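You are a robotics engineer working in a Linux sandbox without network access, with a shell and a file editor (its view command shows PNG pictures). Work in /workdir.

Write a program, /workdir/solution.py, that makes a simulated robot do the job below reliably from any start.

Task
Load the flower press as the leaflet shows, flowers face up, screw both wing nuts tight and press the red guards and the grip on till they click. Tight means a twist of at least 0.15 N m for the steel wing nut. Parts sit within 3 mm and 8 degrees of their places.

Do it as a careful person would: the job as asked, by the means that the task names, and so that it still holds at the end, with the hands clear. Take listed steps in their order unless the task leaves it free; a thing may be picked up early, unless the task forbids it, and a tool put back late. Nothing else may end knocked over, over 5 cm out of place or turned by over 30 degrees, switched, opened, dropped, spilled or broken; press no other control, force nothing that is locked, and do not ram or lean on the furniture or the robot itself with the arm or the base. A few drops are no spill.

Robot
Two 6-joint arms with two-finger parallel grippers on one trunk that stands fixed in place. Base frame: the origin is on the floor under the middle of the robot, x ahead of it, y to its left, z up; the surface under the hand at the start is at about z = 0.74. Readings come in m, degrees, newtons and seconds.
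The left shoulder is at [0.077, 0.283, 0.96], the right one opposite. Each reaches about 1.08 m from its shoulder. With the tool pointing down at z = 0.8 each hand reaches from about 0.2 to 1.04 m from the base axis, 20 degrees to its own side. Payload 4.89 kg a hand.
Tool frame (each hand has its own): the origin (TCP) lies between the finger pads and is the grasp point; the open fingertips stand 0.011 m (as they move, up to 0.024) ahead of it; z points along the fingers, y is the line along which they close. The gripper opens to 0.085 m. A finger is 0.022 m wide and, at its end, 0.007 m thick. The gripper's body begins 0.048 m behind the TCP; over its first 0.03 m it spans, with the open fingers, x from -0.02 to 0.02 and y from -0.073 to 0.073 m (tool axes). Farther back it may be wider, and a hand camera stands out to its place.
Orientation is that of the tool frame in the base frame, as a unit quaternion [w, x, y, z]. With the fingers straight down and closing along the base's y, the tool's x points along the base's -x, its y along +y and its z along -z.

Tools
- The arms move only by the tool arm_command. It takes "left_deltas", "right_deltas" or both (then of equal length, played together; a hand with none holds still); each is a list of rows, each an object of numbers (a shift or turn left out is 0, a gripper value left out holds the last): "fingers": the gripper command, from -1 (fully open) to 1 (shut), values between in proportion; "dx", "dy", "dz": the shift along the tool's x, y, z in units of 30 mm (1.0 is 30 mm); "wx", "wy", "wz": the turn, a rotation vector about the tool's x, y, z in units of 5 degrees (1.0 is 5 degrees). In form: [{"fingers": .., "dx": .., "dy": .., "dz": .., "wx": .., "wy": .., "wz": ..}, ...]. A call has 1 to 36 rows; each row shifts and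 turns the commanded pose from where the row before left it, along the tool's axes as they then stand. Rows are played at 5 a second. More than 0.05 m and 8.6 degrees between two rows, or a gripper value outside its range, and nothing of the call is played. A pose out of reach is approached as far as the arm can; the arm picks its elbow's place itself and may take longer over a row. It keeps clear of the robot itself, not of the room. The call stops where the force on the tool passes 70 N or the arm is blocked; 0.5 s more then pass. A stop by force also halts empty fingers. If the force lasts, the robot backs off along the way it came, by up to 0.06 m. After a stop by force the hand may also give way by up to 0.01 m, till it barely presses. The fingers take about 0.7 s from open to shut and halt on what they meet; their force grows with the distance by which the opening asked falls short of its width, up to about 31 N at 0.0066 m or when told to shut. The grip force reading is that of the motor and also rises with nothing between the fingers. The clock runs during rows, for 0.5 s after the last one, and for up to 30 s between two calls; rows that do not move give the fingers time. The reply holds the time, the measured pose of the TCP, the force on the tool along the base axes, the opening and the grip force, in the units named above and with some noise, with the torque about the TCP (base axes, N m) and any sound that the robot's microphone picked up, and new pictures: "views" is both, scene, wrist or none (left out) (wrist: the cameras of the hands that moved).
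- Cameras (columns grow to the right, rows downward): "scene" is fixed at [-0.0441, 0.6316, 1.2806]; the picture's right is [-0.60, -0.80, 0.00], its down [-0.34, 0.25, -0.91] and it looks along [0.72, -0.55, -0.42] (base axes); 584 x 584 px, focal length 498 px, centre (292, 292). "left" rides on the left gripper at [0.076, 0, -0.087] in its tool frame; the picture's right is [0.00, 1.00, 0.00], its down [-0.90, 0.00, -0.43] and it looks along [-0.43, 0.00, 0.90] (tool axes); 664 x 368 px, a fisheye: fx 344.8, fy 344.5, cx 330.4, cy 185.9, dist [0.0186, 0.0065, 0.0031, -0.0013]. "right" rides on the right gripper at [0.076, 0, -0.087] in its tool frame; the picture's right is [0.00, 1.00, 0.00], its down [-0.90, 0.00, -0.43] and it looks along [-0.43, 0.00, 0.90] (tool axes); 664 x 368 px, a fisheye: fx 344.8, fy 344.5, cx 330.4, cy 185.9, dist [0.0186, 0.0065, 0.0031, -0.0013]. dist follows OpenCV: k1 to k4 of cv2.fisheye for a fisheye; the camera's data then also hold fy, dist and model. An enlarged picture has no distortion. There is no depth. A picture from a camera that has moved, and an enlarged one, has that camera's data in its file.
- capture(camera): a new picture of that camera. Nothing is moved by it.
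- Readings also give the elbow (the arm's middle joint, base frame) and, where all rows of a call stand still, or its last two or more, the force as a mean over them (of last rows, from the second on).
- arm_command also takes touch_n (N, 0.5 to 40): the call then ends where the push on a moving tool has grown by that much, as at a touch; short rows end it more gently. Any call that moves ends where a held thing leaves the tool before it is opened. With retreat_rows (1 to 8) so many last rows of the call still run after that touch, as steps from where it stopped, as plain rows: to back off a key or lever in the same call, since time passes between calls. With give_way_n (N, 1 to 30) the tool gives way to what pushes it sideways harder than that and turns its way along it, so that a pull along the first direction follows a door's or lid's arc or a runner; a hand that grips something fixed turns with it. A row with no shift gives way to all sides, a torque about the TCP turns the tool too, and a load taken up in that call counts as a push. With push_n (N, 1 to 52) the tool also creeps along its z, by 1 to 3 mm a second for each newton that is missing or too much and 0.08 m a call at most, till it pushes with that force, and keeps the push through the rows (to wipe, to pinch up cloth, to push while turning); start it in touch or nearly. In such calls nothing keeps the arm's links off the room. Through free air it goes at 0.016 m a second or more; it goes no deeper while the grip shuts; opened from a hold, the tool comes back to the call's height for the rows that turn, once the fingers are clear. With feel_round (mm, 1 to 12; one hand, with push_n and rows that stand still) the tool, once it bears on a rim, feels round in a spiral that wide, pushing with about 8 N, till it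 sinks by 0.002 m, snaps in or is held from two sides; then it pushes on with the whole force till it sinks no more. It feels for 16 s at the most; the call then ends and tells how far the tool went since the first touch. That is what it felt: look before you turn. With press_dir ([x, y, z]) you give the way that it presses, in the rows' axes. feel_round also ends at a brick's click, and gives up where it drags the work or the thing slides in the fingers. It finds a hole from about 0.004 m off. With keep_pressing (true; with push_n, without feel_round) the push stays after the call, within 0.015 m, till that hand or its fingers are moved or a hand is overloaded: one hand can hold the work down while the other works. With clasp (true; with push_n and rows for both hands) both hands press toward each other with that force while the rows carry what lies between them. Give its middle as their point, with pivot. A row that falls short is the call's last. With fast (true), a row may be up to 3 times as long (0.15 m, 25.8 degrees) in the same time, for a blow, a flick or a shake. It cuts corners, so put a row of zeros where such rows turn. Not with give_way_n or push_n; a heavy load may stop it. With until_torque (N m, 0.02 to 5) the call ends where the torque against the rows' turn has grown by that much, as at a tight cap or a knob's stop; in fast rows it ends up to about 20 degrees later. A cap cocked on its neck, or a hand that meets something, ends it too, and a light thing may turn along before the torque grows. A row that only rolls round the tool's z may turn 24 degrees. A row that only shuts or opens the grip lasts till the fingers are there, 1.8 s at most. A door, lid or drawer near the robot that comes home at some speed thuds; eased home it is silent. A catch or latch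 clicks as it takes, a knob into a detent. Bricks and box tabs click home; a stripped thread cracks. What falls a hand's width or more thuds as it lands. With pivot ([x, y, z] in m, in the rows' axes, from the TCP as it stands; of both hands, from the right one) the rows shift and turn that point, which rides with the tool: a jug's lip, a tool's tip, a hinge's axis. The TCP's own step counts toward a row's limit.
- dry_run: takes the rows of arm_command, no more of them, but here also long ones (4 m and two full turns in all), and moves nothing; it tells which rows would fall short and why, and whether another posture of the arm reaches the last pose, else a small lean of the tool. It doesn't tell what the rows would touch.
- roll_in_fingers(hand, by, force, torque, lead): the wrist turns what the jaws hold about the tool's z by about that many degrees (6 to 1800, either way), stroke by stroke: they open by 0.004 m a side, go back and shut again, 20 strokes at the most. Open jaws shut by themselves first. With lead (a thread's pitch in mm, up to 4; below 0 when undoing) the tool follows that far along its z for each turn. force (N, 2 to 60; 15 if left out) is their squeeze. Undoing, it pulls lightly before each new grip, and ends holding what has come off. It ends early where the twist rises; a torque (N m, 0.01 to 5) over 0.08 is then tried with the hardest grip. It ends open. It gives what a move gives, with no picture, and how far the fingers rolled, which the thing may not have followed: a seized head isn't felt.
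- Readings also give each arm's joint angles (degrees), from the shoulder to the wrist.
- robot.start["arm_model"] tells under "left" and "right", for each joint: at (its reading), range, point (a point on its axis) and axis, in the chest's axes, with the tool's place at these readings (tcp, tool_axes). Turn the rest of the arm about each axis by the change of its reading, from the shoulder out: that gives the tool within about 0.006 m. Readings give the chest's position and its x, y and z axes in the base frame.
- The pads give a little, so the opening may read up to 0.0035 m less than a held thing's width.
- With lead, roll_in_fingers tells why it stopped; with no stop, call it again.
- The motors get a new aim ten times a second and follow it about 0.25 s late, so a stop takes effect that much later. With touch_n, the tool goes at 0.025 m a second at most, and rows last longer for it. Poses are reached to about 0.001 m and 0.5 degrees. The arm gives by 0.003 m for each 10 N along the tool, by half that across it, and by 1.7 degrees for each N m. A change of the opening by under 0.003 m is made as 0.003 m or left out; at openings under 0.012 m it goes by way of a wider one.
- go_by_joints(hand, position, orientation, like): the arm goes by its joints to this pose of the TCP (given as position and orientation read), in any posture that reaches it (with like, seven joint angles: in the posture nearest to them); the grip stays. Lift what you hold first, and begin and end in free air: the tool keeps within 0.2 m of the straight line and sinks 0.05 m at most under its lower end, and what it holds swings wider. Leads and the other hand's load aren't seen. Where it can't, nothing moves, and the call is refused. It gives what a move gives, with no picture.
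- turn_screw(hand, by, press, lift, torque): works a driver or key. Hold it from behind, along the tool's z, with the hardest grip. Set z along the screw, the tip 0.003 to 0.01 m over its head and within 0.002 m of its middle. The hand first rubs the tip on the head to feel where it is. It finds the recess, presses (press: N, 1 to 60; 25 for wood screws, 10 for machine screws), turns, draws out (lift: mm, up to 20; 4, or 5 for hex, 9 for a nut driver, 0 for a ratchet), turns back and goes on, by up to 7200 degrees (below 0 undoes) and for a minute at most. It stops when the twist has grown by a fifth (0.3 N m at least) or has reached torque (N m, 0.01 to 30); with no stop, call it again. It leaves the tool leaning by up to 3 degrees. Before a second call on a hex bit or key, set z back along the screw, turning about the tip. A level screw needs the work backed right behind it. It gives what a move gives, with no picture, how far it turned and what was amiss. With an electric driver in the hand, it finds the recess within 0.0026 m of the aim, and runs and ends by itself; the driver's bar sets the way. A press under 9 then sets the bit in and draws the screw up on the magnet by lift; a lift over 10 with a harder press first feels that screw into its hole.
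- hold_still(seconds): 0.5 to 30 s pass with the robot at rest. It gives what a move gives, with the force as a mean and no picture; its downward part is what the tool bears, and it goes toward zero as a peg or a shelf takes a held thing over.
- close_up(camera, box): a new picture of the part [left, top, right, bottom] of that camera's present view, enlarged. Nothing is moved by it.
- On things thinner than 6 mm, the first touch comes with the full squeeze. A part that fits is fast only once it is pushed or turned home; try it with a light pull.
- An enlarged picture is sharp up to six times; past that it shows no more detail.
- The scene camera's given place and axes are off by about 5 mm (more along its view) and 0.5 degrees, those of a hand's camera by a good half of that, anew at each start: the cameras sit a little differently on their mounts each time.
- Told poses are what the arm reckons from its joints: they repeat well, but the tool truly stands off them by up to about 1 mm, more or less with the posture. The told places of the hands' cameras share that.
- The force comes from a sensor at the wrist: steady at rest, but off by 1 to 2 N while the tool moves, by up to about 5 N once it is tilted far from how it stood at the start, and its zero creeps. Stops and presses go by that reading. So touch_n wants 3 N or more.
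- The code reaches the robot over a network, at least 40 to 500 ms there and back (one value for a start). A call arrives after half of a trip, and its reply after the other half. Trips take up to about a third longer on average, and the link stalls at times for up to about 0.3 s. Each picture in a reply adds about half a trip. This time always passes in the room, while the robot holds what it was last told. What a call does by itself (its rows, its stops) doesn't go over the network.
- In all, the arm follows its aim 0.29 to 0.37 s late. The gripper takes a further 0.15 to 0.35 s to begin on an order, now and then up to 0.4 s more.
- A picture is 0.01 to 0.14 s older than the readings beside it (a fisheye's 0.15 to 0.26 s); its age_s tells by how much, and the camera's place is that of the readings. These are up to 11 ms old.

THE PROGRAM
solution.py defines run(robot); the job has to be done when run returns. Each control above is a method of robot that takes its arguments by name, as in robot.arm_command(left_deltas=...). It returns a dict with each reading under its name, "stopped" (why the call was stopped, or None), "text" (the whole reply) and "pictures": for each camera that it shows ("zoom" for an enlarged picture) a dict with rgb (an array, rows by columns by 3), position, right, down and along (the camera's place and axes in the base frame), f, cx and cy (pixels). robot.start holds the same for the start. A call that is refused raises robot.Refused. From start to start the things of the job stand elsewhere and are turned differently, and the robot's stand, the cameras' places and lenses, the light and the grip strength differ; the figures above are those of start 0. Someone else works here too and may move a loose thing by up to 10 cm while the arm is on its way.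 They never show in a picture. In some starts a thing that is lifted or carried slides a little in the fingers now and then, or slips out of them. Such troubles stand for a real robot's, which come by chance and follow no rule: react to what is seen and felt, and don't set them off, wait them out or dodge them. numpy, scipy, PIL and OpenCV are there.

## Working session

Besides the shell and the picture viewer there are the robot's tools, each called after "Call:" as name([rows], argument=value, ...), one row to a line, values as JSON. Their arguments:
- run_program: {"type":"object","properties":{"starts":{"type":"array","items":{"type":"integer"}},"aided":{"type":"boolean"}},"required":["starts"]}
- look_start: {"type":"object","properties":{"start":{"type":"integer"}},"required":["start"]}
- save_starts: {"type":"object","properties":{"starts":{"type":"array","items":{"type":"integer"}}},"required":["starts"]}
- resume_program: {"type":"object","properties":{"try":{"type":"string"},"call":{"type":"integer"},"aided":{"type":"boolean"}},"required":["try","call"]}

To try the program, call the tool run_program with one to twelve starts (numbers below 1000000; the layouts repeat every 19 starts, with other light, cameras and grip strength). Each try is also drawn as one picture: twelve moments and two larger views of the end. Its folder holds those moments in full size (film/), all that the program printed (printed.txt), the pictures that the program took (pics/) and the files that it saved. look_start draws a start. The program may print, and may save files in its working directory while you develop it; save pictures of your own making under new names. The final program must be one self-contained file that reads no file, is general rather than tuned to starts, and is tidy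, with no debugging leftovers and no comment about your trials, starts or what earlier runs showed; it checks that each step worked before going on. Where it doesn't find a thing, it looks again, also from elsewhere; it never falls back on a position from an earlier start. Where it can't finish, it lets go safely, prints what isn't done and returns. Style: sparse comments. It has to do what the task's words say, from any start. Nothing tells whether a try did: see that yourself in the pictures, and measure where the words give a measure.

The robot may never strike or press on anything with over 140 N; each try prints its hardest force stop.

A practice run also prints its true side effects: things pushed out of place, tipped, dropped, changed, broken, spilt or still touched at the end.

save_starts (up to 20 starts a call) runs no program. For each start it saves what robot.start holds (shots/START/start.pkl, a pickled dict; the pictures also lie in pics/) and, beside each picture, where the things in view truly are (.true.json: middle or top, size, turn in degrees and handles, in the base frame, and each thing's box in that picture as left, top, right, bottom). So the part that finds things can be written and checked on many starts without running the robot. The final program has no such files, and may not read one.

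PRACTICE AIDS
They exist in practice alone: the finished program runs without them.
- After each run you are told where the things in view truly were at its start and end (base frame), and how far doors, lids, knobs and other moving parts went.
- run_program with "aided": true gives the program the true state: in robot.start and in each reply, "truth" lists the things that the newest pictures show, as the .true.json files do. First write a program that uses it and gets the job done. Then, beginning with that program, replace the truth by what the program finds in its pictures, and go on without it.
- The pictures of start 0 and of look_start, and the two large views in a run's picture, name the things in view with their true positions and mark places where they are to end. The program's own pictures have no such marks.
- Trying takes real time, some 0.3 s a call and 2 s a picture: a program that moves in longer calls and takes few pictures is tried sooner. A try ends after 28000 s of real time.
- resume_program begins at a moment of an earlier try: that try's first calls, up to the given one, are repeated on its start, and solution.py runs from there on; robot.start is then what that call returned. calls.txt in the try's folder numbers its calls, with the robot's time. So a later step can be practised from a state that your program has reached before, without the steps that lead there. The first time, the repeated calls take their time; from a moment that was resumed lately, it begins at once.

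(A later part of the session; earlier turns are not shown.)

```bash
cd /workdir && ls && wc -l src/*.py && cat src/a_geo.py src/b_cam.py src/c_shapes.py
```

```text
__pycache__
data
dev
mk.sh
mont.py
pics
runs
shots
solution.py
src
start0
tt.py
   81 src/a_geo.py
   36 src/b_cam.py
  116 src/c_shapes.py
  142 src/d_fit.py
  315 src/e_find.py
  116 src/f_arm.py
  806 total
"""Loads the flower press, tightens its wing nuts and presses on the guards and the grip."""
import copy
import itertools
from collections import namedtuple
from functools import cached_property

import cv2
import numpy as np
from scipy import ndimage
from scipy.spatial import ConvexHull
from scipy.spatial.transform import Rotation

MM = 0.001
X, Y, Z = np.eye(3)
TABLE = 0.74


def unit(v):
    v = np.asarray(v, float)
    return v / (np.linalg.norm(v, axis=-1, keepdims=True) + 1e-12)


def turn(axis, degrees):
    return Rotation.from_rotvec(unit(axis) * np.radians(degrees)).as_matrix()


def swing(a, b):
    """The shortest turn that takes direction a to direction b."""
    return turn(np.cross(a, b), angle(a, b))


def angle(a, b):
    return np.degrees(np.arccos(np.clip(unit(a) @ unit(b), -1, 1)))


def wrap(degrees, period=360):
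    return (degrees + period / 2) % period - period / 2


def heading(v):
    return np.degrees(np.arctan2(v[1], v[0]))


def without(v, axis):
    """The direction of v without its part along this axis."""
    return unit(v - axis * (v @ axis))


def apart(a, b):
    return float(np.linalg.norm(np.asarray(a)[:2] - np.asarray(b)[:2]))


class Pose:
    def __init__(self, p=(0, 0, 0), R=None):
        self.p = np.array(p, float)
        self.R = np.eye(3) if R is None else np.array(R, float)

    def __mul__(self, other):
        return Pose(self(other.p), self.R @ other.R)

    def __call__(self, points):
        return np.asarray(points, float) @ self.R.T + self.p

    def inverse(self):
        return Pose(-self.R.T @ self.p, self.R.T)

    def shifted(self, by):
        return Pose(self.p + by, self.R)

    def nudged(self, step):
        """Moved by three millimetre and three degree values along and about its own axes."""
        return self * Pose(np.asarray(step[:3]) * MM, Rotation.from_rotvec(np.radians(step[3:])).as_matrix())


def axes(y, z):
    return np.stack([np.cross(y, z), y, z], 1)


def downward(yaw=0.0, tilt=0.0):
    """Tool axes with the fingers down; a positive tilt swings them toward the camera's side."""
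    return turn(Z, yaw) @ np.diag([-1.0, 1.0, -1.0]) @ turn(Y, tilt)


# ---------------------------------------------------------------- cameras

CAMERA_MOUNT = Pose([0.076, 0, -0.087], np.array([[0, 1, 0], [-0.9025, 0, -0.4308], [-0.4308, 0, 0.9025]]).T)


class View:
    def __init__(self, picture, error, tool=None, opening=None):
        axes = np.array([picture[k] for k in ('right', 'down', 'along')], float).T
        self.told = Pose(picture['position'], Rotation.from_matrix(axes).as_matrix())
        self.tool, self.opening, self.error = tool, opening, error
        self.correct()
        self.rgb = picture['rgb']
        self.f = picture['f']
        self.centre = np.array([picture['cx'], picture['cy']])
        self.dist = picture.get('dist')

    def correct(self):
        self.pose = self.told.nudged(self.error)

    def project(self, points):
        q = (points - self.pose.p) @ self.pose.R
        if self.dist is None:
            return self.centre + self.f * q[..., :2] / np.maximum(q[..., 2:], 1e-6)
        t = np.arctan2(np.linalg.norm(q[..., :2], axis=-1, keepdims=True), q[..., 2:])
        bend = 1 + sum(k * t ** (2 * i + 2) for i, k in enumerate(self.dist))
        return self.centre + self.f * t * bend * unit(q[..., :2])

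    def rays(self, pixels):
        q = (np.asarray(pixels, float) - self.centre) / self.f
        return np.concatenate([q, np.ones_like(q[..., :1])], -1) @ self.pose.R.T

    def on_level(self, pixels, z):
        rays, eye = self.rays(pixels), self.pose.p
        return eye + rays * (z - eye[2]) / rays[..., 2:]


# ---------------------------------------------------------------- the parts (sizes in mm, z = 0 at each part's foot)

def ring(radius, z, x=0.0, n=28):
    t = np.linspace(0, 2 * np.pi, n, endpoint=False)
    return np.stack([x + radius * np.cos(t), radius * np.sin(t), np.full(n, float(z))], 1) * MM


def lathe(*profile, x=0.0):
    return np.vstack([ring(radius, z, x) for radius, z in profile])


def box(xs, ys, zs):
    return np.array(list(itertools.product(xs, ys, zs)), float) * MM


def slab(length, width, height, corner):
    rounded = lathe((corner, 0), (corner, height))[::2]
    return np.vstack([rounded + offset for offset in box((corner - length / 2, length / 2 - corner),
                                                         (corner - width / 2, width / 2 - corner), (0,))])


def wing(side):
    outline = ((6.8, 2.4), (11.8, 4.3), (18.6, 12), (17.8, 17.7), (13.3, 17.7), (6.6, 9))
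    return np.array([(side * x, y, z) for x, z in outline for y in (-1.8, 1.8)]) * MM


def skin(piece):
    """Points on a convex piece's surface, about 5 mm apart."""
    spans = [np.linspace(low, high, int((high - low) / MM / 5) + 2) for low, high in zip(piece.min(0), piece.max(0))]
    points, faces = box(*spans) / MM, ConvexHull(piece).equations
    outside = (points @ faces[:, :3].T + faces[:, 3]).max(1)
    return np.vstack([points[(outside < 0.3 * MM) & (outside > -2.5 * MM)], piece[::max(1, len(piece) // 25)]])


class Shape:
    """Convex pieces whose joint outline is seen, rims on its faces, screens that hide them, and further shapes."""

    def __init__(self, pieces, rims=(), screens=(), extras=()):
        self.pieces, self.rims, self.screens, self.extras = list(pieces), list(rims), list(screens), list(extras)
        self.points = np.vstack(self.pieces)
        self.size = np.ptp(self.points, axis=0)
        self.middle = (self.points.min(0) + self.points.max(0)) / 2

    @cached_property
    def cloud(self):
        return np.vstack([skin(piece) for piece in self.pieces + self.screens])

    def behind(self, screens):
        return Shape(self.pieces, self.rims, self.screens + list(screens), self.extras)


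STUD_X, STUD_TOP, BASE_TOP, SHEET, STACK_TOP = 61, 100, 16, 3.96, 63.6


def stud(foot, x=0.0):
    return Shape([lathe((2.85, foot), (2.85, STUD_TOP - 1.2), (1.8, STUD_TOP), x=x)], [ring(1.8, STUD_TOP, x)])


def press_shape(level=BASE_TOP, fittings=()):
    """The press, loaded up to this level and with these convex pieces on top."""
    studs = [stud(level, x) for x in (-STUD_X, STUD_X)]
    load = [slab(157, 48.5, level, 2)] if level > BASE_TOP else []
    board = np.vstack([slab(170, 56, BASE_TOP - 1.5, 2), slab(167.5, 53.5, BASE_TOP, 2)])
    return Shape([board], screens=load + [s.points for s in studs] + list(fittings), extras=[s.behind(fittings) for s in studs])


SHAPES = {
    'base': press_shape(),
    'sheet': Shape([slab(150, 45, 4, 2)], [ring(3.75, 4, x) for x in (-STUD_X, STUD_X)]),
    'top': Shape([slab(156, 48, 12, 3)], [ring(3.75, 12, x) for x in (-STUD_X, 0, STUD_X)]),
    'washer': Shape([lathe((11.6, 0), (12, 0.4), (12, 4.6), (11.6, 5))], [ring(4.4, 0), ring(4.4, 5)]),
    'nut': Shape([lathe((7.2, 0), (7.2, 9)), wing(-1), wing(1)], [ring(3.1, 0), ring(3.1, 9)]),
    'guard': Shape([lathe((7, 0), (7, 13), (4, 16))], [ring(4, 16), ring(3, 0)]),
    'grip': Shape([lathe((3, 0), (3.9, 1), (3.9, 10)), lathe((8, 10), (8, 18.2)),
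                   lathe((8, 18.2), (14, 22.2), (14, 30), (9.3, 35))], [ring(9.3, 35)]),
}
BOARDS = ('sheet', 'top', 'base')


class Thing:
    def __init__(self, kind, pose, name=None, quality=0.0):
        self.kind, self.pose, self.name, self.quality = kind, pose, name or kind, quality
        self.shape = SHAPES[kind]

    @property
    def middle(self):
        return self.pose(self.shape.middle)

    def at(self, pose):
        other = copy.copy(self)
        other.pose = pose
        return other

    def pieces(self):
        return [self.pose(piece) for piece in self.shape.pieces + self.shape.screens]

    def cloud(self):
        return self.pose(self.shape.cloud)


def finger_reach(opening):
    """How far the fingertips stand ahead of the TCP."""
    return 0.011 + 0.0572 * (np.sqrt(1 - ((opening / 2 - 0.0052) / 0.0572) ** 2) - 0.758)


def gripper_boxes(opening):
    """The hand as boxes (x range, y range, z range in mm of the tool frame): body, wrist, camera, then the fingers."""
    half, tip = opening / 2 / MM, finger_reach(opening) / MM
    boxes = [((-20, 20), (-45, 45), (-78, -48)), ((-40, 40), (-45, 45), (-300, -78)), ((40, 98), (-18, 18), (-112, -70))]
    for s in (-1, 1):
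        boxes += [((-11, 11), sorted((s * half, s * (half + 7.5))), (tip - 38, tip)),
                  ((-9, 9), sorted((s * half, s * (half + 14))), (tip - 38, tip - 7)),
                  ((-14, 14), sorted((s * half, s * (half + 31))), (-75, tip - 36))]
    return np.array(boxes, float)
```

```bash
cd /workdir && cat src/d_fit.py src/f_arm.py mk.sh dev/dbg.py
```

```text
# ---------------------------------------------------------------- fitting a shape to the edges in pictures

def covered(view, pieces, margin=0):
    """A mask of the pixels that these convex pieces (base frame) cover."""
    mask = np.zeros(view.rgb.shape[:2], np.uint8)
    camera = view.pose
    for piece in pieces:
        piece = piece[(piece - camera.p) @ camera.R[:, 2] > 0.005]
        if len(piece) > 2:
            pixels = np.clip(view.project(piece), -9000, 9000)
            cv2.fillConvexPoly(mask, cv2.convexHull(np.round(pixels * 8).astype(np.int32)), 1, shift=3)
    if margin:
        mask = ndimage.maximum_filter(mask, 2 * int(margin) + 1)
    return mask > 0


def lookup(image, pixels, outside=0):
    x, y = np.moveaxis(np.round(pixels).astype(int), -1, 0)
    inside = (x >= 0) & (y >= 0) & (x < image.shape[1]) & (y < image.shape[0])
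    return np.where(inside, image[np.where(inside, y, 0), np.where(inside, x, 0)], outside)


def prepare(view, hiding=()):
    """Adds to a view its smoothed picture and the mask of what the hand and its load hide."""
    boxes = gripper_boxes(view.opening)
    hand = [view.tool(box(*b)) for b in np.delete(boxes, (1, 2), 0)]
    view.hidden = covered(view, hand + list(hiding), max(3, view.f * 0.008))
    view.smooth = cv2.GaussianBlur(np.sqrt(view.rgb.astype(np.float32) + 8) * 16, (0, 0), 0.9)
    view.channels = None
    return view


def hull(piece, pose, view):
    pixels = view.project(pose(piece)).astype(np.float32)
    order = cv2.convexHull(pixels, returnPoints=False)[:, 0]
    return piece[order], pixels[order]


def within(polygon, pixels, margin):
    sides = np.roll(polygon, -1, 0) - polygon
    inward = unit(sides[:, ::-1] * [-1, 1])
    return (np.einsum('psk,sk->ps', pixels[:, None] - polygon, inward) > -margin).all(1)


def outline(shape, pose, view, samples=260):
    """Points (part frame) on the visible outline and rims, with their normals in the picture."""
    solids = [hull(piece, pose, view) for piece in shape.pieces]
    screens = [hull(piece, pose, view)[1] for piece in shape.screens]
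    eye = pose.inverse()(view.pose.p)
    loops = solids + [(rim, view.project(pose(rim))) for rim in shape.rims
                      if unit(eye - rim[0])[2] * np.sign(rim[0, 2] - shape.middle[2] + 1e-6) > 0.15]
    lengths = [np.linalg.norm(np.roll(pixels, -1, 0) - pixels, axis=1) for _, pixels in loops]
    spacing = sum(map(np.sum, lengths)) / samples
    found = [outline(extra, pose, view, samples // 3) for extra in shape.extras]
    for i, ((corners, pixels), length) in enumerate(zip(loops, lengths)):
        ends, solid = np.cumsum(length), i < len(solids)
        along = np.arange(0, ends[-1], max(1.5, spacing if solid else spacing / 3))
        k = np.searchsorted(ends, along, side='right')
        after = (k + 1) % len(corners)
        share = 1 - (ends[k] - along) / (length[k] + 1e-9)
        points = corners[k] + share[:, None] * (corners[after] - corners[k])
        seen = view.project(pose(points))
        keep = ~lookup(view.hidden, seen, True)
        for other in screens + [polygon for j, (_, polygon) in enumerate(solids) if solid and j != i]:
            keep &= ~within(other, seen, 1.5)
        found.append((points[keep], unit((pixels[after] - pixels[k])[:, ::-1] * [1, -1])[keep]))
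    return tuple(map(np.vstack, zip(*found)))


def find_edges(view, pixels, normals, reach):
    """For each point: where along its normal, within reach pixels, the best edge lies, and its strength."""
    stride = max(0.5, reach / 12)
    offsets = np.arange(-reach - 3 * stride, reach + 3.1 * stride, stride)
    profile = 0
    for side in (-1.5, 0, 1.5):
        at = pixels[:, None] + normals[:, None] * offsets[:, None] + (normals[:, ::-1] * [side, -side])[:, None]
        profile = profile + cv2.remap(view.smooth, at.astype(np.float32), None, cv2.INTER_LINEAR,
                                      borderMode=cv2.BORDER_REPLICATE) / 3
    slope = ndimage.gaussian_filter1d(profile, 0.8, axis=1, order=1) / stride
    grey = slope.mean(2, keepdims=True)
    slope = np.sqrt(grey[..., 0] ** 2 + 3 * np.sum((slope - grey) ** 2, 2))
    peaks = (slope[:, 1:-1] >= slope[:, :-2]) & (slope[:, 1:-1] > slope[:, 2:])
    merit = np.sqrt(slope[:, 1:-1]) * peaks * np.exp(-0.5 * (offsets[1:-1] / reach) ** 2)
    k, rows = merit.argmax(1) + 1, np.arange(len(pixels))
    a, b, c = slope[rows, k - 1], slope[rows, k], slope[rows, k + 1]
    shift = np.clip(0.5 * (a - c) / np.minimum(a - 2 * b + c, -1e-6), -0.5, 0.5)
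    return offsets[k] + shift * stride, b * peaks[rows, k - 1]


def edge_marks(shape, pose, view, reach):
    """Outline points, their normals, the edges found within reach (m), and pixels per metre."""
    points, normals = outline(shape, pose, view)
    if len(points) < 8:
        return None
    pixels = view.project(pose(points))
    scale = view.f / max(0.02, np.mean((pose(points) - view.pose.p) @ view.pose.R[:, 2]))
    offset, strength = find_edges(view, pixels, normals, max(2.0, reach * scale))
    return points, normals, pixels + normals * offset[:, None], np.minimum(1, strength / 2), scale


def misfit(marks, pose, view):
    points, normals, edges, weight, scale = marks
    return np.sum((view.project(pose(points)) - edges) * normals, 1) / scale


def improve(errors, strength, step):
    """One robust Gauss-Newton step; the unknowns are in units of how far they may be off."""
    slopes = np.stack([errors(step + 0.01 * e) for e in np.eye(len(step))], 1)
    now = errors(step)
    slopes, change = (slopes - now[:, None]) / 0.01, np.zeros(len(step))
    for _ in range(6):
        weighted = slopes.T * (0.1 * strength / (1 + (now + slopes @ change) ** 2) ** 2)
        change = -np.linalg.solve(weighted @ slopes + np.eye(len(step)), weighted @ now + step)
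    return step + change


def fit(shape, pose, views, freedom, reaches=(4, 2.5, 1.5, 1, 0.6)):
    """The pose that best lays the shape on the edges, and the share of its outline that lies on one.

    freedom: how far the first pose may be off, in mm along and degrees about the part's axes.
    """
    first, step = pose * Pose(shape.middle), np.zeros(6)
    place = lambda step: first.nudged(step * freedom) * Pose(-shape.middle)
    for reach in np.array(reaches) * MM:
        found = [(m, v) for v in views for m in [edge_marks(shape, place(step), v, reach)] if m]
        if not found:
            return pose, 0.0
        errors = lambda s: np.concatenate([misfit(m, p, v) for p in [place(s)] for m, v in found]) / (0.35 * reach)
        step = improve(errors, np.concatenate([m[3] for m, _ in found]), step)
    return place(step), agreement(shape, place(step), views)


def agreement(shape, pose, views):
    hits = []
    for view in views:
        marks = edge_marks(shape, pose, view, 2.5 * MM)
        if marks:
            near = np.abs(misfit(marks, pose, view)) < max(0.5 * MM, 1 / marks[4])
            hits.append(near * marks[3])
    return float(np.concatenate(hits).mean()) if hits else 0.0


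# ---------------------------------------------------------------- one arm

SHOULDER = np.array([0.06, 0.42, 0.96])
STILL = {'dx': 0.0}


class Trouble(Exception):
    """A step did not work; the job looks again and goes on from what it sees."""


def lean_and_yaw(R):
    return R[:, 2], heading(-(swing(-Z, R[:, 2]).T @ R)[:, 0])


class Arm:
    def __init__(self, robot, name):
        self.robot, self.name = robot, name
        self.side = 1 if name == 'left' else -1
        self.lens = robot.start['pictures'].get(name) or dict(f=344.8,cx=330.4,cy=185.9,dist=[0.0186,0.0065,0.0031,-0.0013])
        self.camera_error = np.zeros(6)
        self.read(robot.start)
        self.aim = self.pose

    def read(self, reply):
        get = lambda key: reply[f'{self.name}_{key}']
        w, x, y, z = get('orientation')
        self.pose = Pose(get('position'), Rotation.from_quat([x, y, z, w]).as_matrix())
        self.force, self.moment = np.array(get('contact_force')), np.array(get('moment'))
        self.opening, self.squeeze, self.reply = get('grip_width'), get('grip_force'), reply

    def posture(self, pose):
        """The shoulder's distance to the wrist, the wrist's roll and the arm's heading at this pose."""
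        z = pose.R[:, 2]
        wrist = pose.p - 0.242 * z - SHOULDER * [1, self.side, 1]
        azimuth = heading(wrist) + self.side * np.degrees(np.arcsin(min(1, 0.134 / np.hypot(*wrist[:2]))))
        out, across = turn(Z, azimuth) @ X, turn(Z, azimuth) @ Y
        link = unit(np.cross(z, across))
        wrist = wrist - 0.1 * link
        roll = np.degrees(np.arctan2(pose.R[:, 1] @ link, -pose.R[:, 0] @ link))
        return np.hypot(wrist @ out, wrist[2]), roll, azimuth

    def reaches(self, *poses):
        return all(0.25 < stretch < 0.803 and abs(roll) < 162 for stretch, roll, _ in map(self.posture, poses))

    def path(self, start, goal, step=0.04, degrees=8):
        """Poses along a straight line, turning the way that the wrist's range allows."""
        ends = []
        for pose in (start, goal):
            lean, yaw = lean_and_yaw(pose.R)
            _, roll, azimuth = self.posture(pose)
            ends.append((lean, azimuth - roll + wrap(yaw - azimuth + roll)))
        (lean0, yaw0), (lean1, yaw1) = ends
        leaning = angle(lean0, lean1)
        spin = np.hypot(leaning, abs(yaw1 - yaw0) + leaning * angle(lean0, -Z) / 100)
        count = int(np.ceil(max(np.linalg.norm(goal.p - start.p) / step, spin / degrees, 1e-6)))
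        return [Pose(start.p + t * (goal.p - start.p),
                     swing(-Z, turn(np.cross(lean0, lean1), t * leaning) @ lean0) @ downward(yaw0 + t * (yaw1 - yaw0)))
                for t in np.arange(1, count + 1) / count]

    def follow(self, poses, opening=None, still=1, **options):
        """Plays the poses as rows. Returns why the arm stopped early, or None."""
        rows, first, poses = [], self.aim, list(poses)
        poses += (poses or [self.aim])[-1:] * still
        for a, b in zip([self.aim] + poses, poses):
            d = a.inverse() * b
            values = np.concatenate([d.p / 0.03, np.degrees(Rotation.from_matrix(d.R).as_rotvec()) / 5])
            rows.append(dict(zip(('dx', 'dy', 'dz', 'wx', 'wy', 'wz'), np.round(values, 6).tolist())))
        if opening is not None:
            rows[0]['fingers'] = float(np.clip(1 - 2 * opening / 0.085, -1, 1))
        for i in range(0, len(rows), 36):
            self.read(self.robot.arm_command(**{self.name + '_deltas': rows[i:i + 36]}, **options))
            if self.reply['stopped']:
                self.aim = self.pose
                if 'touch_n' in options and 'push_n' not in options:
                    near = min(poses, key=lambda pose: np.linalg.norm(pose.p - self.pose.p))
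                    way = unit(poses[-1].p - first.p)
                    self.aim = near.shifted(way * (way @ (self.pose.p - near.p)))
                return self.reply['stopped']
        self.aim = self.pose if 'push_n' in options else poses[-1]
        return None

    def move(self, goal, opening=None, step=0.04, **options):
        return self.follow(self.path(self.aim, goal, step), opening, **options)

    def settle(self, goal):
        """Moves to the goal and corrects what the arm misses it by."""
        self.move(goal)
        for tolerance in (0.45, 0.55, 0.65, 0.75, 0.85):
            miss = goal.inverse() * self.pose
            spin = np.degrees(Rotation.from_matrix(miss.R).as_rotvec())
            shift = self.pose.p - goal.p
            shifted = max(np.hypot(*shift[:2]), abs(shift[2]) / 1.5) > tolerance * MM
            turned = max(abs(spin[2]) * 2, np.hypot(*spin[:2])) > tolerance
            if not (shifted or turned):
                break
            self.aim = Pose(self.pose.p if shifted else goal.p, self.pose.R if turned else goal.R)
            self.move(goal)

    def grip(self, opening):
        self.follow([self.aim], opening, still=0)
        return self.opening

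    def look(self, at=None, width=None, hiding=()):
        """An enlarged picture about this point, about width metres across."""
        centre, half = np.array([332.0, 184.0]), 184
        if at is not None:
            camera = (self.pose * CAMERA_MOUNT).nudged(self.camera_error)
            lens = View(dict(self.lens, rgb=None, position=camera.p, right=camera.R[:, 0], down=camera.R[:, 1],
                             along=camera.R[:, 2]), np.zeros(6))
            if width:
                half = int(np.clip(lens.f * width / 2 / np.linalg.norm(at - camera.p), 56, 184))
            centre = np.clip(lens.project(at), half, [664 - half, 368 - half]).round()
        reply = self.robot.close_up(camera=self.name, box=[int(v) for v in (*(centre - half), *(centre + half))])
        return prepare(View(reply['pictures']['zoom'], self.camera_error, self.pose, self.opening), hiding)
#!/bin/bash
cd /workdir; cat src/[a-f]_*.py dev/dbg.py "$@" > solution.py; python3 -m py_compile solution.py


import pickle,time,sys
LOG=[]
_look=Arm.look
def _dlook(self,*a,**k):
    v=_look(self,*a,**k)
    v.n=len(LOG)
    LOG.append(dict(position=v.told.p,right=v.told.R[:,0],down=v.told.R[:,1],along=v.told.R[:,2],f=v.f,cx=v.centre[0],cy=v.centre[1],
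        enc=cv2.imencode('.jpg',v.rgb,[1,96,cv2.IMWRITE_JPEG_SAMPLING_FACTOR,cv2.IMWRITE_JPEG_SAMPLING_FACTOR_444])[1],tag=sys._getframe(1).f_code.co_name,hand=self.name,tool=(v.tool.p,v.tool.R),opening=v.opening,error=self.camera_error.copy(),time=self.reply['time']))
    return v
Arm.look=_dlook
def dump(): pickle.dump(LOG,open('log.pkl','wb'))
def st(a,tag=''):
    z,y=lean_and_yaw(a.pose.R)
    print(tag,'t',a.reply['time'],'p',(a.pose.p*1000).round(1),'z',z[:2].round(3),'yaw %.1f'%y,'F',a.force,'M',a.moment,'w',a.opening,a.squeeze,'|'.join(l for l in a.reply['text'].split('\n') if not l.startswith(('left','right','chest','time'))))
def ps(p): return '%s yaw %.2f z %s'%((p.p*1000).round(2),heading(p.R[:,0]),p.R[:,2].round(3))
def draw(v,shape,pose,im=None,col=(255,0,255)):
    im=v.rgb.copy() if im is None else im
    pts,n=outline(shape,pose,v)
    for u in v.project(pose(pts)): cv2.circle(im,(int(u[0]*16),int(u[1]*16)),12,col,-1,cv2.LINE_AA,4)
    return im
def show(name,v,*sp):
    im=v.rgb.copy()
    for s,p in sp: im=draw(v,s,p,im)
    cv2.imwrite(name+'.png',im[:,:,::-1])
def scene(robot,name,P,half=50):
    c=View(robot.capture(camera='scene')['pictures']['scene'],np.zeros(6)); u=np.clip(c.project(np.array(P)),half,584-half)
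    cv2.imwrite(name+'.png',robot.close_up(camera='scene',box=[int(x) for x in (*(u-half),*(u+half))])['pictures']['zoom']['rgb'][:,:,::-1])
def eye(p,R): return Pose(np.array(p)-R@CAMERA_MOUNT.p,R)
```

```bash
cd /workdir && cat src/e_find.py
```

```text
# ---------------------------------------------------------------- finding things

BINS = 12


def gradients(image):
    """Edge strength (0 to 1, soft shadows left out) and the direction across the edge."""
    gx, gy = (cv2.Sobel(image, cv2.CV_32F, dx, 1 - dx, scale=1 / 8) for dx in (1, 0))
    product = lambda a, b: cv2.transform(a * b, np.full((1, 3), 3.0)) - 8 / 9 * (a @ np.ones(3, 'f')) * (b @ np.ones(3, 'f'))
    along, across = product(gx, gx) - product(gy, gy), 2 * product(gx, gy)
    strength = np.hypot(along, across) ** 0.5
    strength = np.maximum(strength - 0.7 * cv2.GaussianBlur(strength, (0, 0), 2.5), 0)
    return strength ** 2 / (strength ** 2 + 4), np.arctan2(across, along) / 2


def facing(direction, radians):
    """Near 1 where the direction is within some 15 degrees of this one."""
    square = np.cos(direction - np.float32(radians)) ** 2
    fourth = square * square
    return fourth * fourth * fourth


def edge_channels(view):
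    """Maps of about 1 mm a pixel that tell how near an edge of each direction is, and their scale."""
    if view.channels is None:
        scale = min(1, (view.pose.p[2] - TABLE) / MM / view.f)
        strength, direction = gradients(cv2.resize(view.smooth, None, fx=scale, fy=scale, interpolation=cv2.INTER_AREA))
        maps = [cv2.dilate(strength * facing(direction, k * np.pi / BINS), np.ones((3, 3))) for k in range(BINS)]
        view.channels = cv2.GaussianBlur(np.stack(maps, -1), (0, 0), 1.0), scale
    return view.channels


def sees(view, points):
    return ~lookup(view.hidden, view.project(points), True)


def showing(views, points, most=4):
    shares = [(sees(view, points).mean() / (1 + np.linalg.norm(view.pose.p - points.mean(0))), view) for view in views]
    return [view for share, view in sorted(shares, key=lambda s: -s[0])[:most] if share > 0.3]


def from_above(view, image, grid):
    return cv2.remap(image, view.project(grid).astype(np.float32), None, cv2.INTER_LINEAR)


def level_grid(centre, reach, z, step):
    steps = np.arange(-reach, reach + step / 2, step)
    return np.stack(np.broadcast_arrays(centre[0] + steps[None], centre[1] + steps[:, None], z), -1)


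def in_work_area(points):
    return (points[..., 0] > 0.4) & (points[..., 0] < 1.1) & (np.abs(points[..., 1]) < 0.68)


def peaks(score, size, floor, most):
    rows, columns = np.nonzero((score == cv2.dilate(score, np.ones((size, size)))) & (score > floor))
    return sorted(zip(rows, columns), key=lambda at: -score[at])[:most]


def oblongs(view, size, z):
    """Scores and poses of the outlines of about this length and width that the view shows on this level."""
    step, middle = 1.5 * MM, view.on_level(np.array(view.hidden.shape[::-1]) / 2, z)
    grid = level_grid(middle, min(0.27, 0.8 * np.linalg.norm(middle - view.pose.p)), z, step)
    seen = cv2.erode(sees(view, grid).astype(np.float32), np.ones((5, 5)))
    strength, direction = gradients(from_above(view, cv2.GaussianBlur(view.smooth, (0, 0), view.f / 800), grid))
    n = len(grid)
    best, best_yaw = np.zeros((n, n), np.float32), np.zeros((n, n))
    for yaw in range(0, 180, 3):
        rotation = cv2.getRotationMatrix2D(((n - 1) / 2, (n - 1) / 2), yaw, 1)
        score = 1
        for axis, order, slack, power in ((0, 1, 3, 1 / 3), (1, -1, 7, 1 / 6)):
            response = strength * facing(direction, np.radians(yaw + 90 - 90 * axis)) * seen + 0.12 * (1 - seen)
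            response = cv2.dilate(cv2.warpAffine(response, rotation, (n, n)), np.ones((3, 1)[::order]))
            response = cv2.blur(response, (int(0.85 * size[axis] / step) | 1, 1)[::order])
            response = 0.8 * cv2.dilate(response, np.ones((slack, 1)[::order])) + 0.2 * response + 1e-3
            half = round(size[1 - axis] / 2 / step)
            score = score * cv2.pow(np.roll(response, half, axis) * np.roll(response, -half, axis), power)
        score = cv2.warpAffine(score, rotation, (n, n), flags=cv2.INTER_LINEAR | cv2.WARP_INVERSE_MAP)
        best_yaw[score > best] = yaw
        best = np.maximum(best, score)
    return [(best[at], Pose(grid[at], turn(Z, best_yaw[at]))) for at in peaks(best * seen * in_work_area(grid), 17, 0.4, 10)]


def lumps(views, grid, known):
    """Places of the grid where edges of all directions gather, outside the known things."""
    total, count = np.zeros(grid.shape[:2], np.float32), 0.3
    for view in views:
        channels, scale = edge_channels(view)
        blocked = view.hidden | covered(view, [piece for thing in known for piece in thing.pieces()], 4 / scale)
        clear = cv2.resize(np.float32(~blocked), channels.shape[1::-1])[..., None]
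        pooled = cv2.GaussianBlur(channels * clear, (0, 0), 7)
        roundness = cv2.resize(np.exp(np.log(pooled + 1e-3).mean(2)), view.hidden.shape[::-1])
        seen = sees(view, grid)
        total, count = total + from_above(view, roundness, grid) * seen, count + seen
    score = cv2.GaussianBlur(np.float32(total / count), (0, 0), 1.5) * in_work_area(grid)
    return [grid[at] for at in peaks(score, 11, 0.09, 200)]


def search(shape, pose, views, spread, rounds=3, count=500):
    """The pose within the spread (mm and degrees along and about the part's axes) whose outline meets most edges."""
    random, spread, score = np.random.default_rng(0), np.array(spread, float), 0.0
    for _ in range(rounds):
        middle = pose * Pose(shape.middle)
        steps = random.uniform(-1, 1, (count, 6)) * spread * (np.arange(count) > 0)[:, None]
        turns = middle.R @ Rotation.from_rotvec(np.radians(steps[:, 3:])).as_matrix()
        places = middle(steps[:, :3] * MM)
        total, weight = np.zeros(count), 15.0
        for view in views:
            points, normals = outline(shape, pose, view, 50)
            channels, scale = edge_channels(view)
            pixels = view.project((points - shape.middle) @ turns.transpose(0, 2, 1) + places[:, None]) * scale + scale / 2
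            x, y = np.moveaxis(np.clip(pixels, 0, np.array(channels.shape[1::-1]) - 1).astype(int), -1, 0)
            bins = np.round(np.arctan2(normals[:, 1], normals[:, 0]) / np.pi * BINS).astype(int) % BINS
            total += channels[y, x, bins].sum(1)
            weight += len(points)
        k = total.argmax()
        pose, score, spread = Pose(places[k], turns[k]) * Pose(-shape.middle), total[k] / weight, spread / 2
    return pose, score


def best_of(shape, guesses, views, finalists=3):
    """The best pose near any of these (pose, spread) guesses, and its quality from 0 to 1."""
    rough = [search(shape, pose, views, spread, 1, 400) + (np.array(spread),) for pose, spread in guesses]
    results = []
    for pose, _, spread in sorted(rough, key=lambda r: -r[1])[:finalists]:
        pose, score = search(shape, pose, views, spread * 0.6, 2, 400)
        pose, share = fit(shape, pose, views, np.minimum(spread, (2, 2, 2, 8, 8, 8)), (2, 1.2, 0.8, 0.6))
        results.append((pose, (score + share) / 2))
    return max(results, key=lambda r: r[1])


def calibrate(things, views):
    """Finds how one hand's camera truly sits, together with the poses of these things."""
    first, step = [thing.pose for thing in things], np.zeros(6 + 6 * len(things))
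    pairs = [(thing, view) for thing in things for view in views if sees(view, thing.pose(thing.shape.points)).mean() > 0.4]

    def apply(step):
        views[0].error[:] = step[:6] * (3, 3, 6, 0.5, 0.5, 0.5)
        for view in views:
            view.correct()
        for thing, pose, own in zip(things, first, step[6:].reshape(-1, 6)):
            thing.pose = pose.nudged(8 * own)

    alone = [search(thing.shape, thing.pose, [view], (12, 12, 8, 3, 2, 2))[0] for thing, view in pairs]
    for turn_, reach in enumerate(np.array((8, 4, 2.5, 1.5, 1, 0.6)) * MM):
        found = [(edge_marks(t.shape, own, v, 2 * MM) if turn_ < 2 else edge_marks(t.shape, t.pose, v, reach), t, v)
                 for (t, v), own in zip(pairs, alone)]
        found = [entry for entry in found if entry[0]]
        errors = lambda s: apply(s) or np.concatenate([misfit(m, t.pose, v) for m, t, v in found]) / (0.35 * reach)
        step = improve(errors, np.concatenate([m[3] for m, _, _ in found]), step)
        apply(step)
    return np.percentile([agreement(thing.shape, thing.pose, [view]) for thing, view in pairs], 25)


def tint(rgb):
    """Log red over green, log blue over green, and log green."""
    logs = np.log(rgb.astype(np.float32) + 8)
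    return np.stack([logs[..., 0] - logs[..., 1], logs[..., 2] - logs[..., 1], logs[..., 1]], -1)


def wood(view):
    tints = tint(view.rgb[::6, ::6][~view.hidden[::6, ::6]])
    likely = tints[(np.abs(tints[:, 0] - 0.15) < 0.13) & (np.abs(tints[:, 1] + 0.32) < 0.17) & (tints[:, 2] > 4.6)]
    return np.median(np.vstack([likely] + [(0.12, -0.28, 5.2)] * 200), 0)


FLOWERS = {'pink': (-0.21, -0.69, -0.55), 'yellow': (-0.14, -0.25, -1.39),
           'blue': (-1.35, -1.01, -0.48), 'purple': (-0.85, -1.2, -0.58)}


def flower_on(sheet, views):
    """The colour of the flower on a sheet's upper face and the end that it points to, or None."""
    points = box(range(-46, 47), range(-16, 17), (4,))
    along, marks = [], []
    for view in views:
        seen = points[sees(view, sheet.pose(points))]
        if len(seen) > len(points) / 3:
            logs = np.log(from_above(view, view.rgb, sheet.pose(seen)[None])[0].astype(float) + 8)
            along.append(seen[:, 0])
            marks.append(logs - np.median(logs[logs.sum(1) >= np.median(logs.sum(1))], 0))
    if not marks:
        return None
    along, marks = np.concatenate(along), np.vstack(marks)
    leaves = (marks[:, 1] - np.maximum(marks[:, 0], marks[:, 2]) > 0.12) & (marks[:, 1] < -0.15)
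    petals = (marks.min(1) < -0.4) & ~leaves & (np.ptp(marks, axis=1) > 0.25)
    if min(leaves.mean(), petals.mean()) < 0.015:
        return None
    colour = np.median(marks[petals], 0)
    return min(FLOWERS, key=lambda name: angle(colour, FLOWERS[name])), np.sign(along[petals].mean() - along[leaves].mean())


def identify(thing, views):
    """Whether the thing has the colours of its kind. A sheet gets its name, and its x toward the flower."""
    tints = []
    for view in views:
        inside = covered(view, [thing.pose(piece) for piece in thing.shape.pieces]) & ~view.hidden
        inside = cv2.erode(inside.view(np.uint8), np.ones((3, 3))) > 0
        if inside.sum() > 20:
            tints.append(np.median(tint(view.rgb[inside][::3]), 0) - wood(view))
    if not tints:
        return False
    (red, blue, light), bluest, yellowest = np.median(tints, 0), np.max(tints, 0)[1], np.min(tints, 0)[1]
    green, dark = red < -0.3 and blue < 0.22, red > 0.15 and light < -0.55 and blue > -0.3
    if thing.kind == 'sheet' and not green:
        name, end = flower_on(thing, views) or ('divider' if red > 0.04 and yellowest < -0.12 else 'blank', 1)
        thing.name, thing.pose = name, thing.pose * Pose(R=turn(Z, 180 * (end < 0)))
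    return {'sheet': not (green or dark), 'base': dark, 'top': green, 'guard': red > 0.55,
            'nut': red < 0.04 and bluest > 0.1, 'washer': -0.15 < red < 0.55 and yellowest < -0.6,
            'grip': abs(red) < 0.17 and -0.4 < blue < 0.05}[thing.kind]


def lying(yaw):
    return turn(Z, yaw) @ turn(X, 90)


YAWS = range(0, 360, 30)
RESTS = {
    'washer': [(np.eye(3), (8, 8, 6, 40, 40, 0))] + [(lying(yaw), (8, 6, 8, 15, 15, 0)) for yaw in YAWS[:6]],
    'nut': [(lying(yaw), (8, 4, 8, 10, 15, 15)) for yaw in YAWS] + [(turn(Z, yaw), (8, 8, 4, 5, 5, 15)) for yaw in YAWS[:6]],
    'guard': [(R, (7, 7, 4, 5, 5, 0)) for R in (np.eye(3), turn(X, 180))] + [(lying(yaw), (7, 4, 7, 5, 15, 0)) for yaw in YAWS],
    'grip': [(lying(yaw), (10, 4, 13, 15, 15, 0)) for yaw in YAWS] + [(R, (10, 10, 6, 5, 5, 0)) for R in (np.eye(3), turn(X, 180))],
}
SURE = {'sheet': 0.6, 'top': 0.6, 'base': 0.5, 'washer': 0.5, 'nut': 0.52, 'guard': 0.45, 'grip': 0.47}


def examine(thing, views):
    """Takes the thing's pose anew from views of about its place. Tells whether it is there."""
    shape = thing.shape
    if thing.kind in BOARDS:
        guesses = [(thing.pose, (8, 8, 3, 1, 1, 4) if thing.kind == 'base' else (8, 5, 8, roll, roll / 2, 3)) for roll in (4, 24)]
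    else:
        guesses = [(thing.pose, (3, 3, 3, 8, 8, 8 * (thing.kind == 'nut')))]
        guesses += [(Pose(thing.middle, R) * Pose(-shape.middle), spread) for R, spread in RESTS[thing.kind]]
    thing.pose, thing.quality = best_of(shape, guesses, views, 5 if thing.kind == 'grip' else 3)
    if thing.kind == 'washer' and thing.pose.R[2, 2] < 0:
        thing.pose = thing.pose * Pose(2 * shape.middle, turn(X, 180))
    return thing.quality > SURE[thing.kind] and identify(thing, views)


def distinct(things):
    kept = []
    for thing in sorted(things, key=lambda thing: -thing.quality):
        if not any(np.linalg.norm(other.middle - thing.middle) < min(0.02, thing.shape.size[0]) for other in kept):
            kept.append(thing)
    return kept


def find_boards(kinds, views, levels):
    """The boards of these kinds that the views show with their upper faces about on these levels."""
    sizes = {kind: tuple(SHAPES['base' if kind == 'base' else 'sheet'].size) for kind in kinds}
    outlines = {size: [o for view in views for z in levels for o in oblongs(view, size, z)] for size in set(sizes.values())}
    things = []
    for kind in kinds:
        drop = Z * (SHAPES[kind].size[2] if kind != 'top' else 0.005)
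        for thing in distinct(Thing(kind, pose.shifted(-drop), quality=score) for score, pose in outlines[sizes[kind]]):
            seeing = showing(views, thing.pose(thing.shape.points))
            if identify(thing, seeing[:1]) and examine(thing, seeing):
                things.append(thing)
    return distinct(things)


def find_small(kinds, views, spots):
    things = []
    for spot, kind in itertools.product(spots, kinds):
        thing = Thing(kind, Pose(spot + Z * 0.005 * (kind == 'grip') - SHAPES[kind].middle))
        seeing = showing(views, spot + box((-15, 15), (-15, 15), (0,)), 3)
        if seeing and examine(thing, seeing):
            things.append(thing)
    return distinct(things)


class Ground:
    """A map of the table: where it is bare, where rails and other low things lie, and what stands behind the work."""
    STEP = 3 * MM

    def __init__(self):
        self.level = TABLE
        self.grid = level_grid((0.75, 0), 0.7, TABLE + 0.004, self.STEP)
        self.rough = np.zeros(self.grid.shape[:2], bool)
        self.inside = self.rough.copy()
        self.walls = np.zeros((0, 3))

    def cells(self, points):
        return (np.asarray(points)[..., :2] - self.grid[0, 0, :2]) / self.STEP

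    def fill(self, points):
        mask = np.zeros(self.rough.shape, np.uint8)
        return cv2.fillConvexPoly(mask, cv2.convexHull(np.round(self.cells(points)).astype(np.int32)), 1) > 0

    def update(self, views, things):
        edges, foreign, count = (np.zeros(self.rough.shape) for _ in range(3))
        for view in views:
            blocked = view.hidden | covered(view, [piece for thing in things for piece in thing.pieces()], view.f / 60)
            seen = ~lookup(blocked, view.project(self.grid), True)
            edges += seen * from_above(view, cv2.dilate(gradients(view.smooth)[0], np.ones((5, 5))), self.grid)
            foreign += seen * (np.abs(tint(from_above(view, view.rgb, self.grid)) - wood(view))[..., :2].max(2) > 0.13)
            count += seen
        for thing in things:
            if thing.kind in BOARDS and thing.middle[2] > self.level + thing.shape.middle[2] + 0.003:
                self.rough |= self.fill(thing.cloud())
        self.rough = np.where(count > 0, ndimage.binary_opening(edges > 0.4 * count, np.ones((2, 2))), self.rough)
        self.inside |= self.fill(np.vstack([thing.cloud() for thing in things]))
        behind = self.grid[..., 0] > np.median([thing.middle[0] for thing in things]) + 0.1
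        tall = ndimage.binary_closing((foreign > 0.7 * count) & behind, np.ones((3, 3)))
        tall = ndimage.binary_opening(np.pad(tall, 9, 'edge'), np.ones((11, 11)))[9:-9, 9:-9]
        height = 3 * ndimage.distance_transform_edt(tall) * self.STEP
        self.walls = (self.grid + Z * height[..., None])[::2, ::2][(tall & (height < 0.25))[::2, ::2]]

    def clutter(self):
        return self.grid[self.rough] + Z * 0.004

    def bare(self, points):
        return lookup(self.inside & ~self.rough, self.cells(points), False)
```

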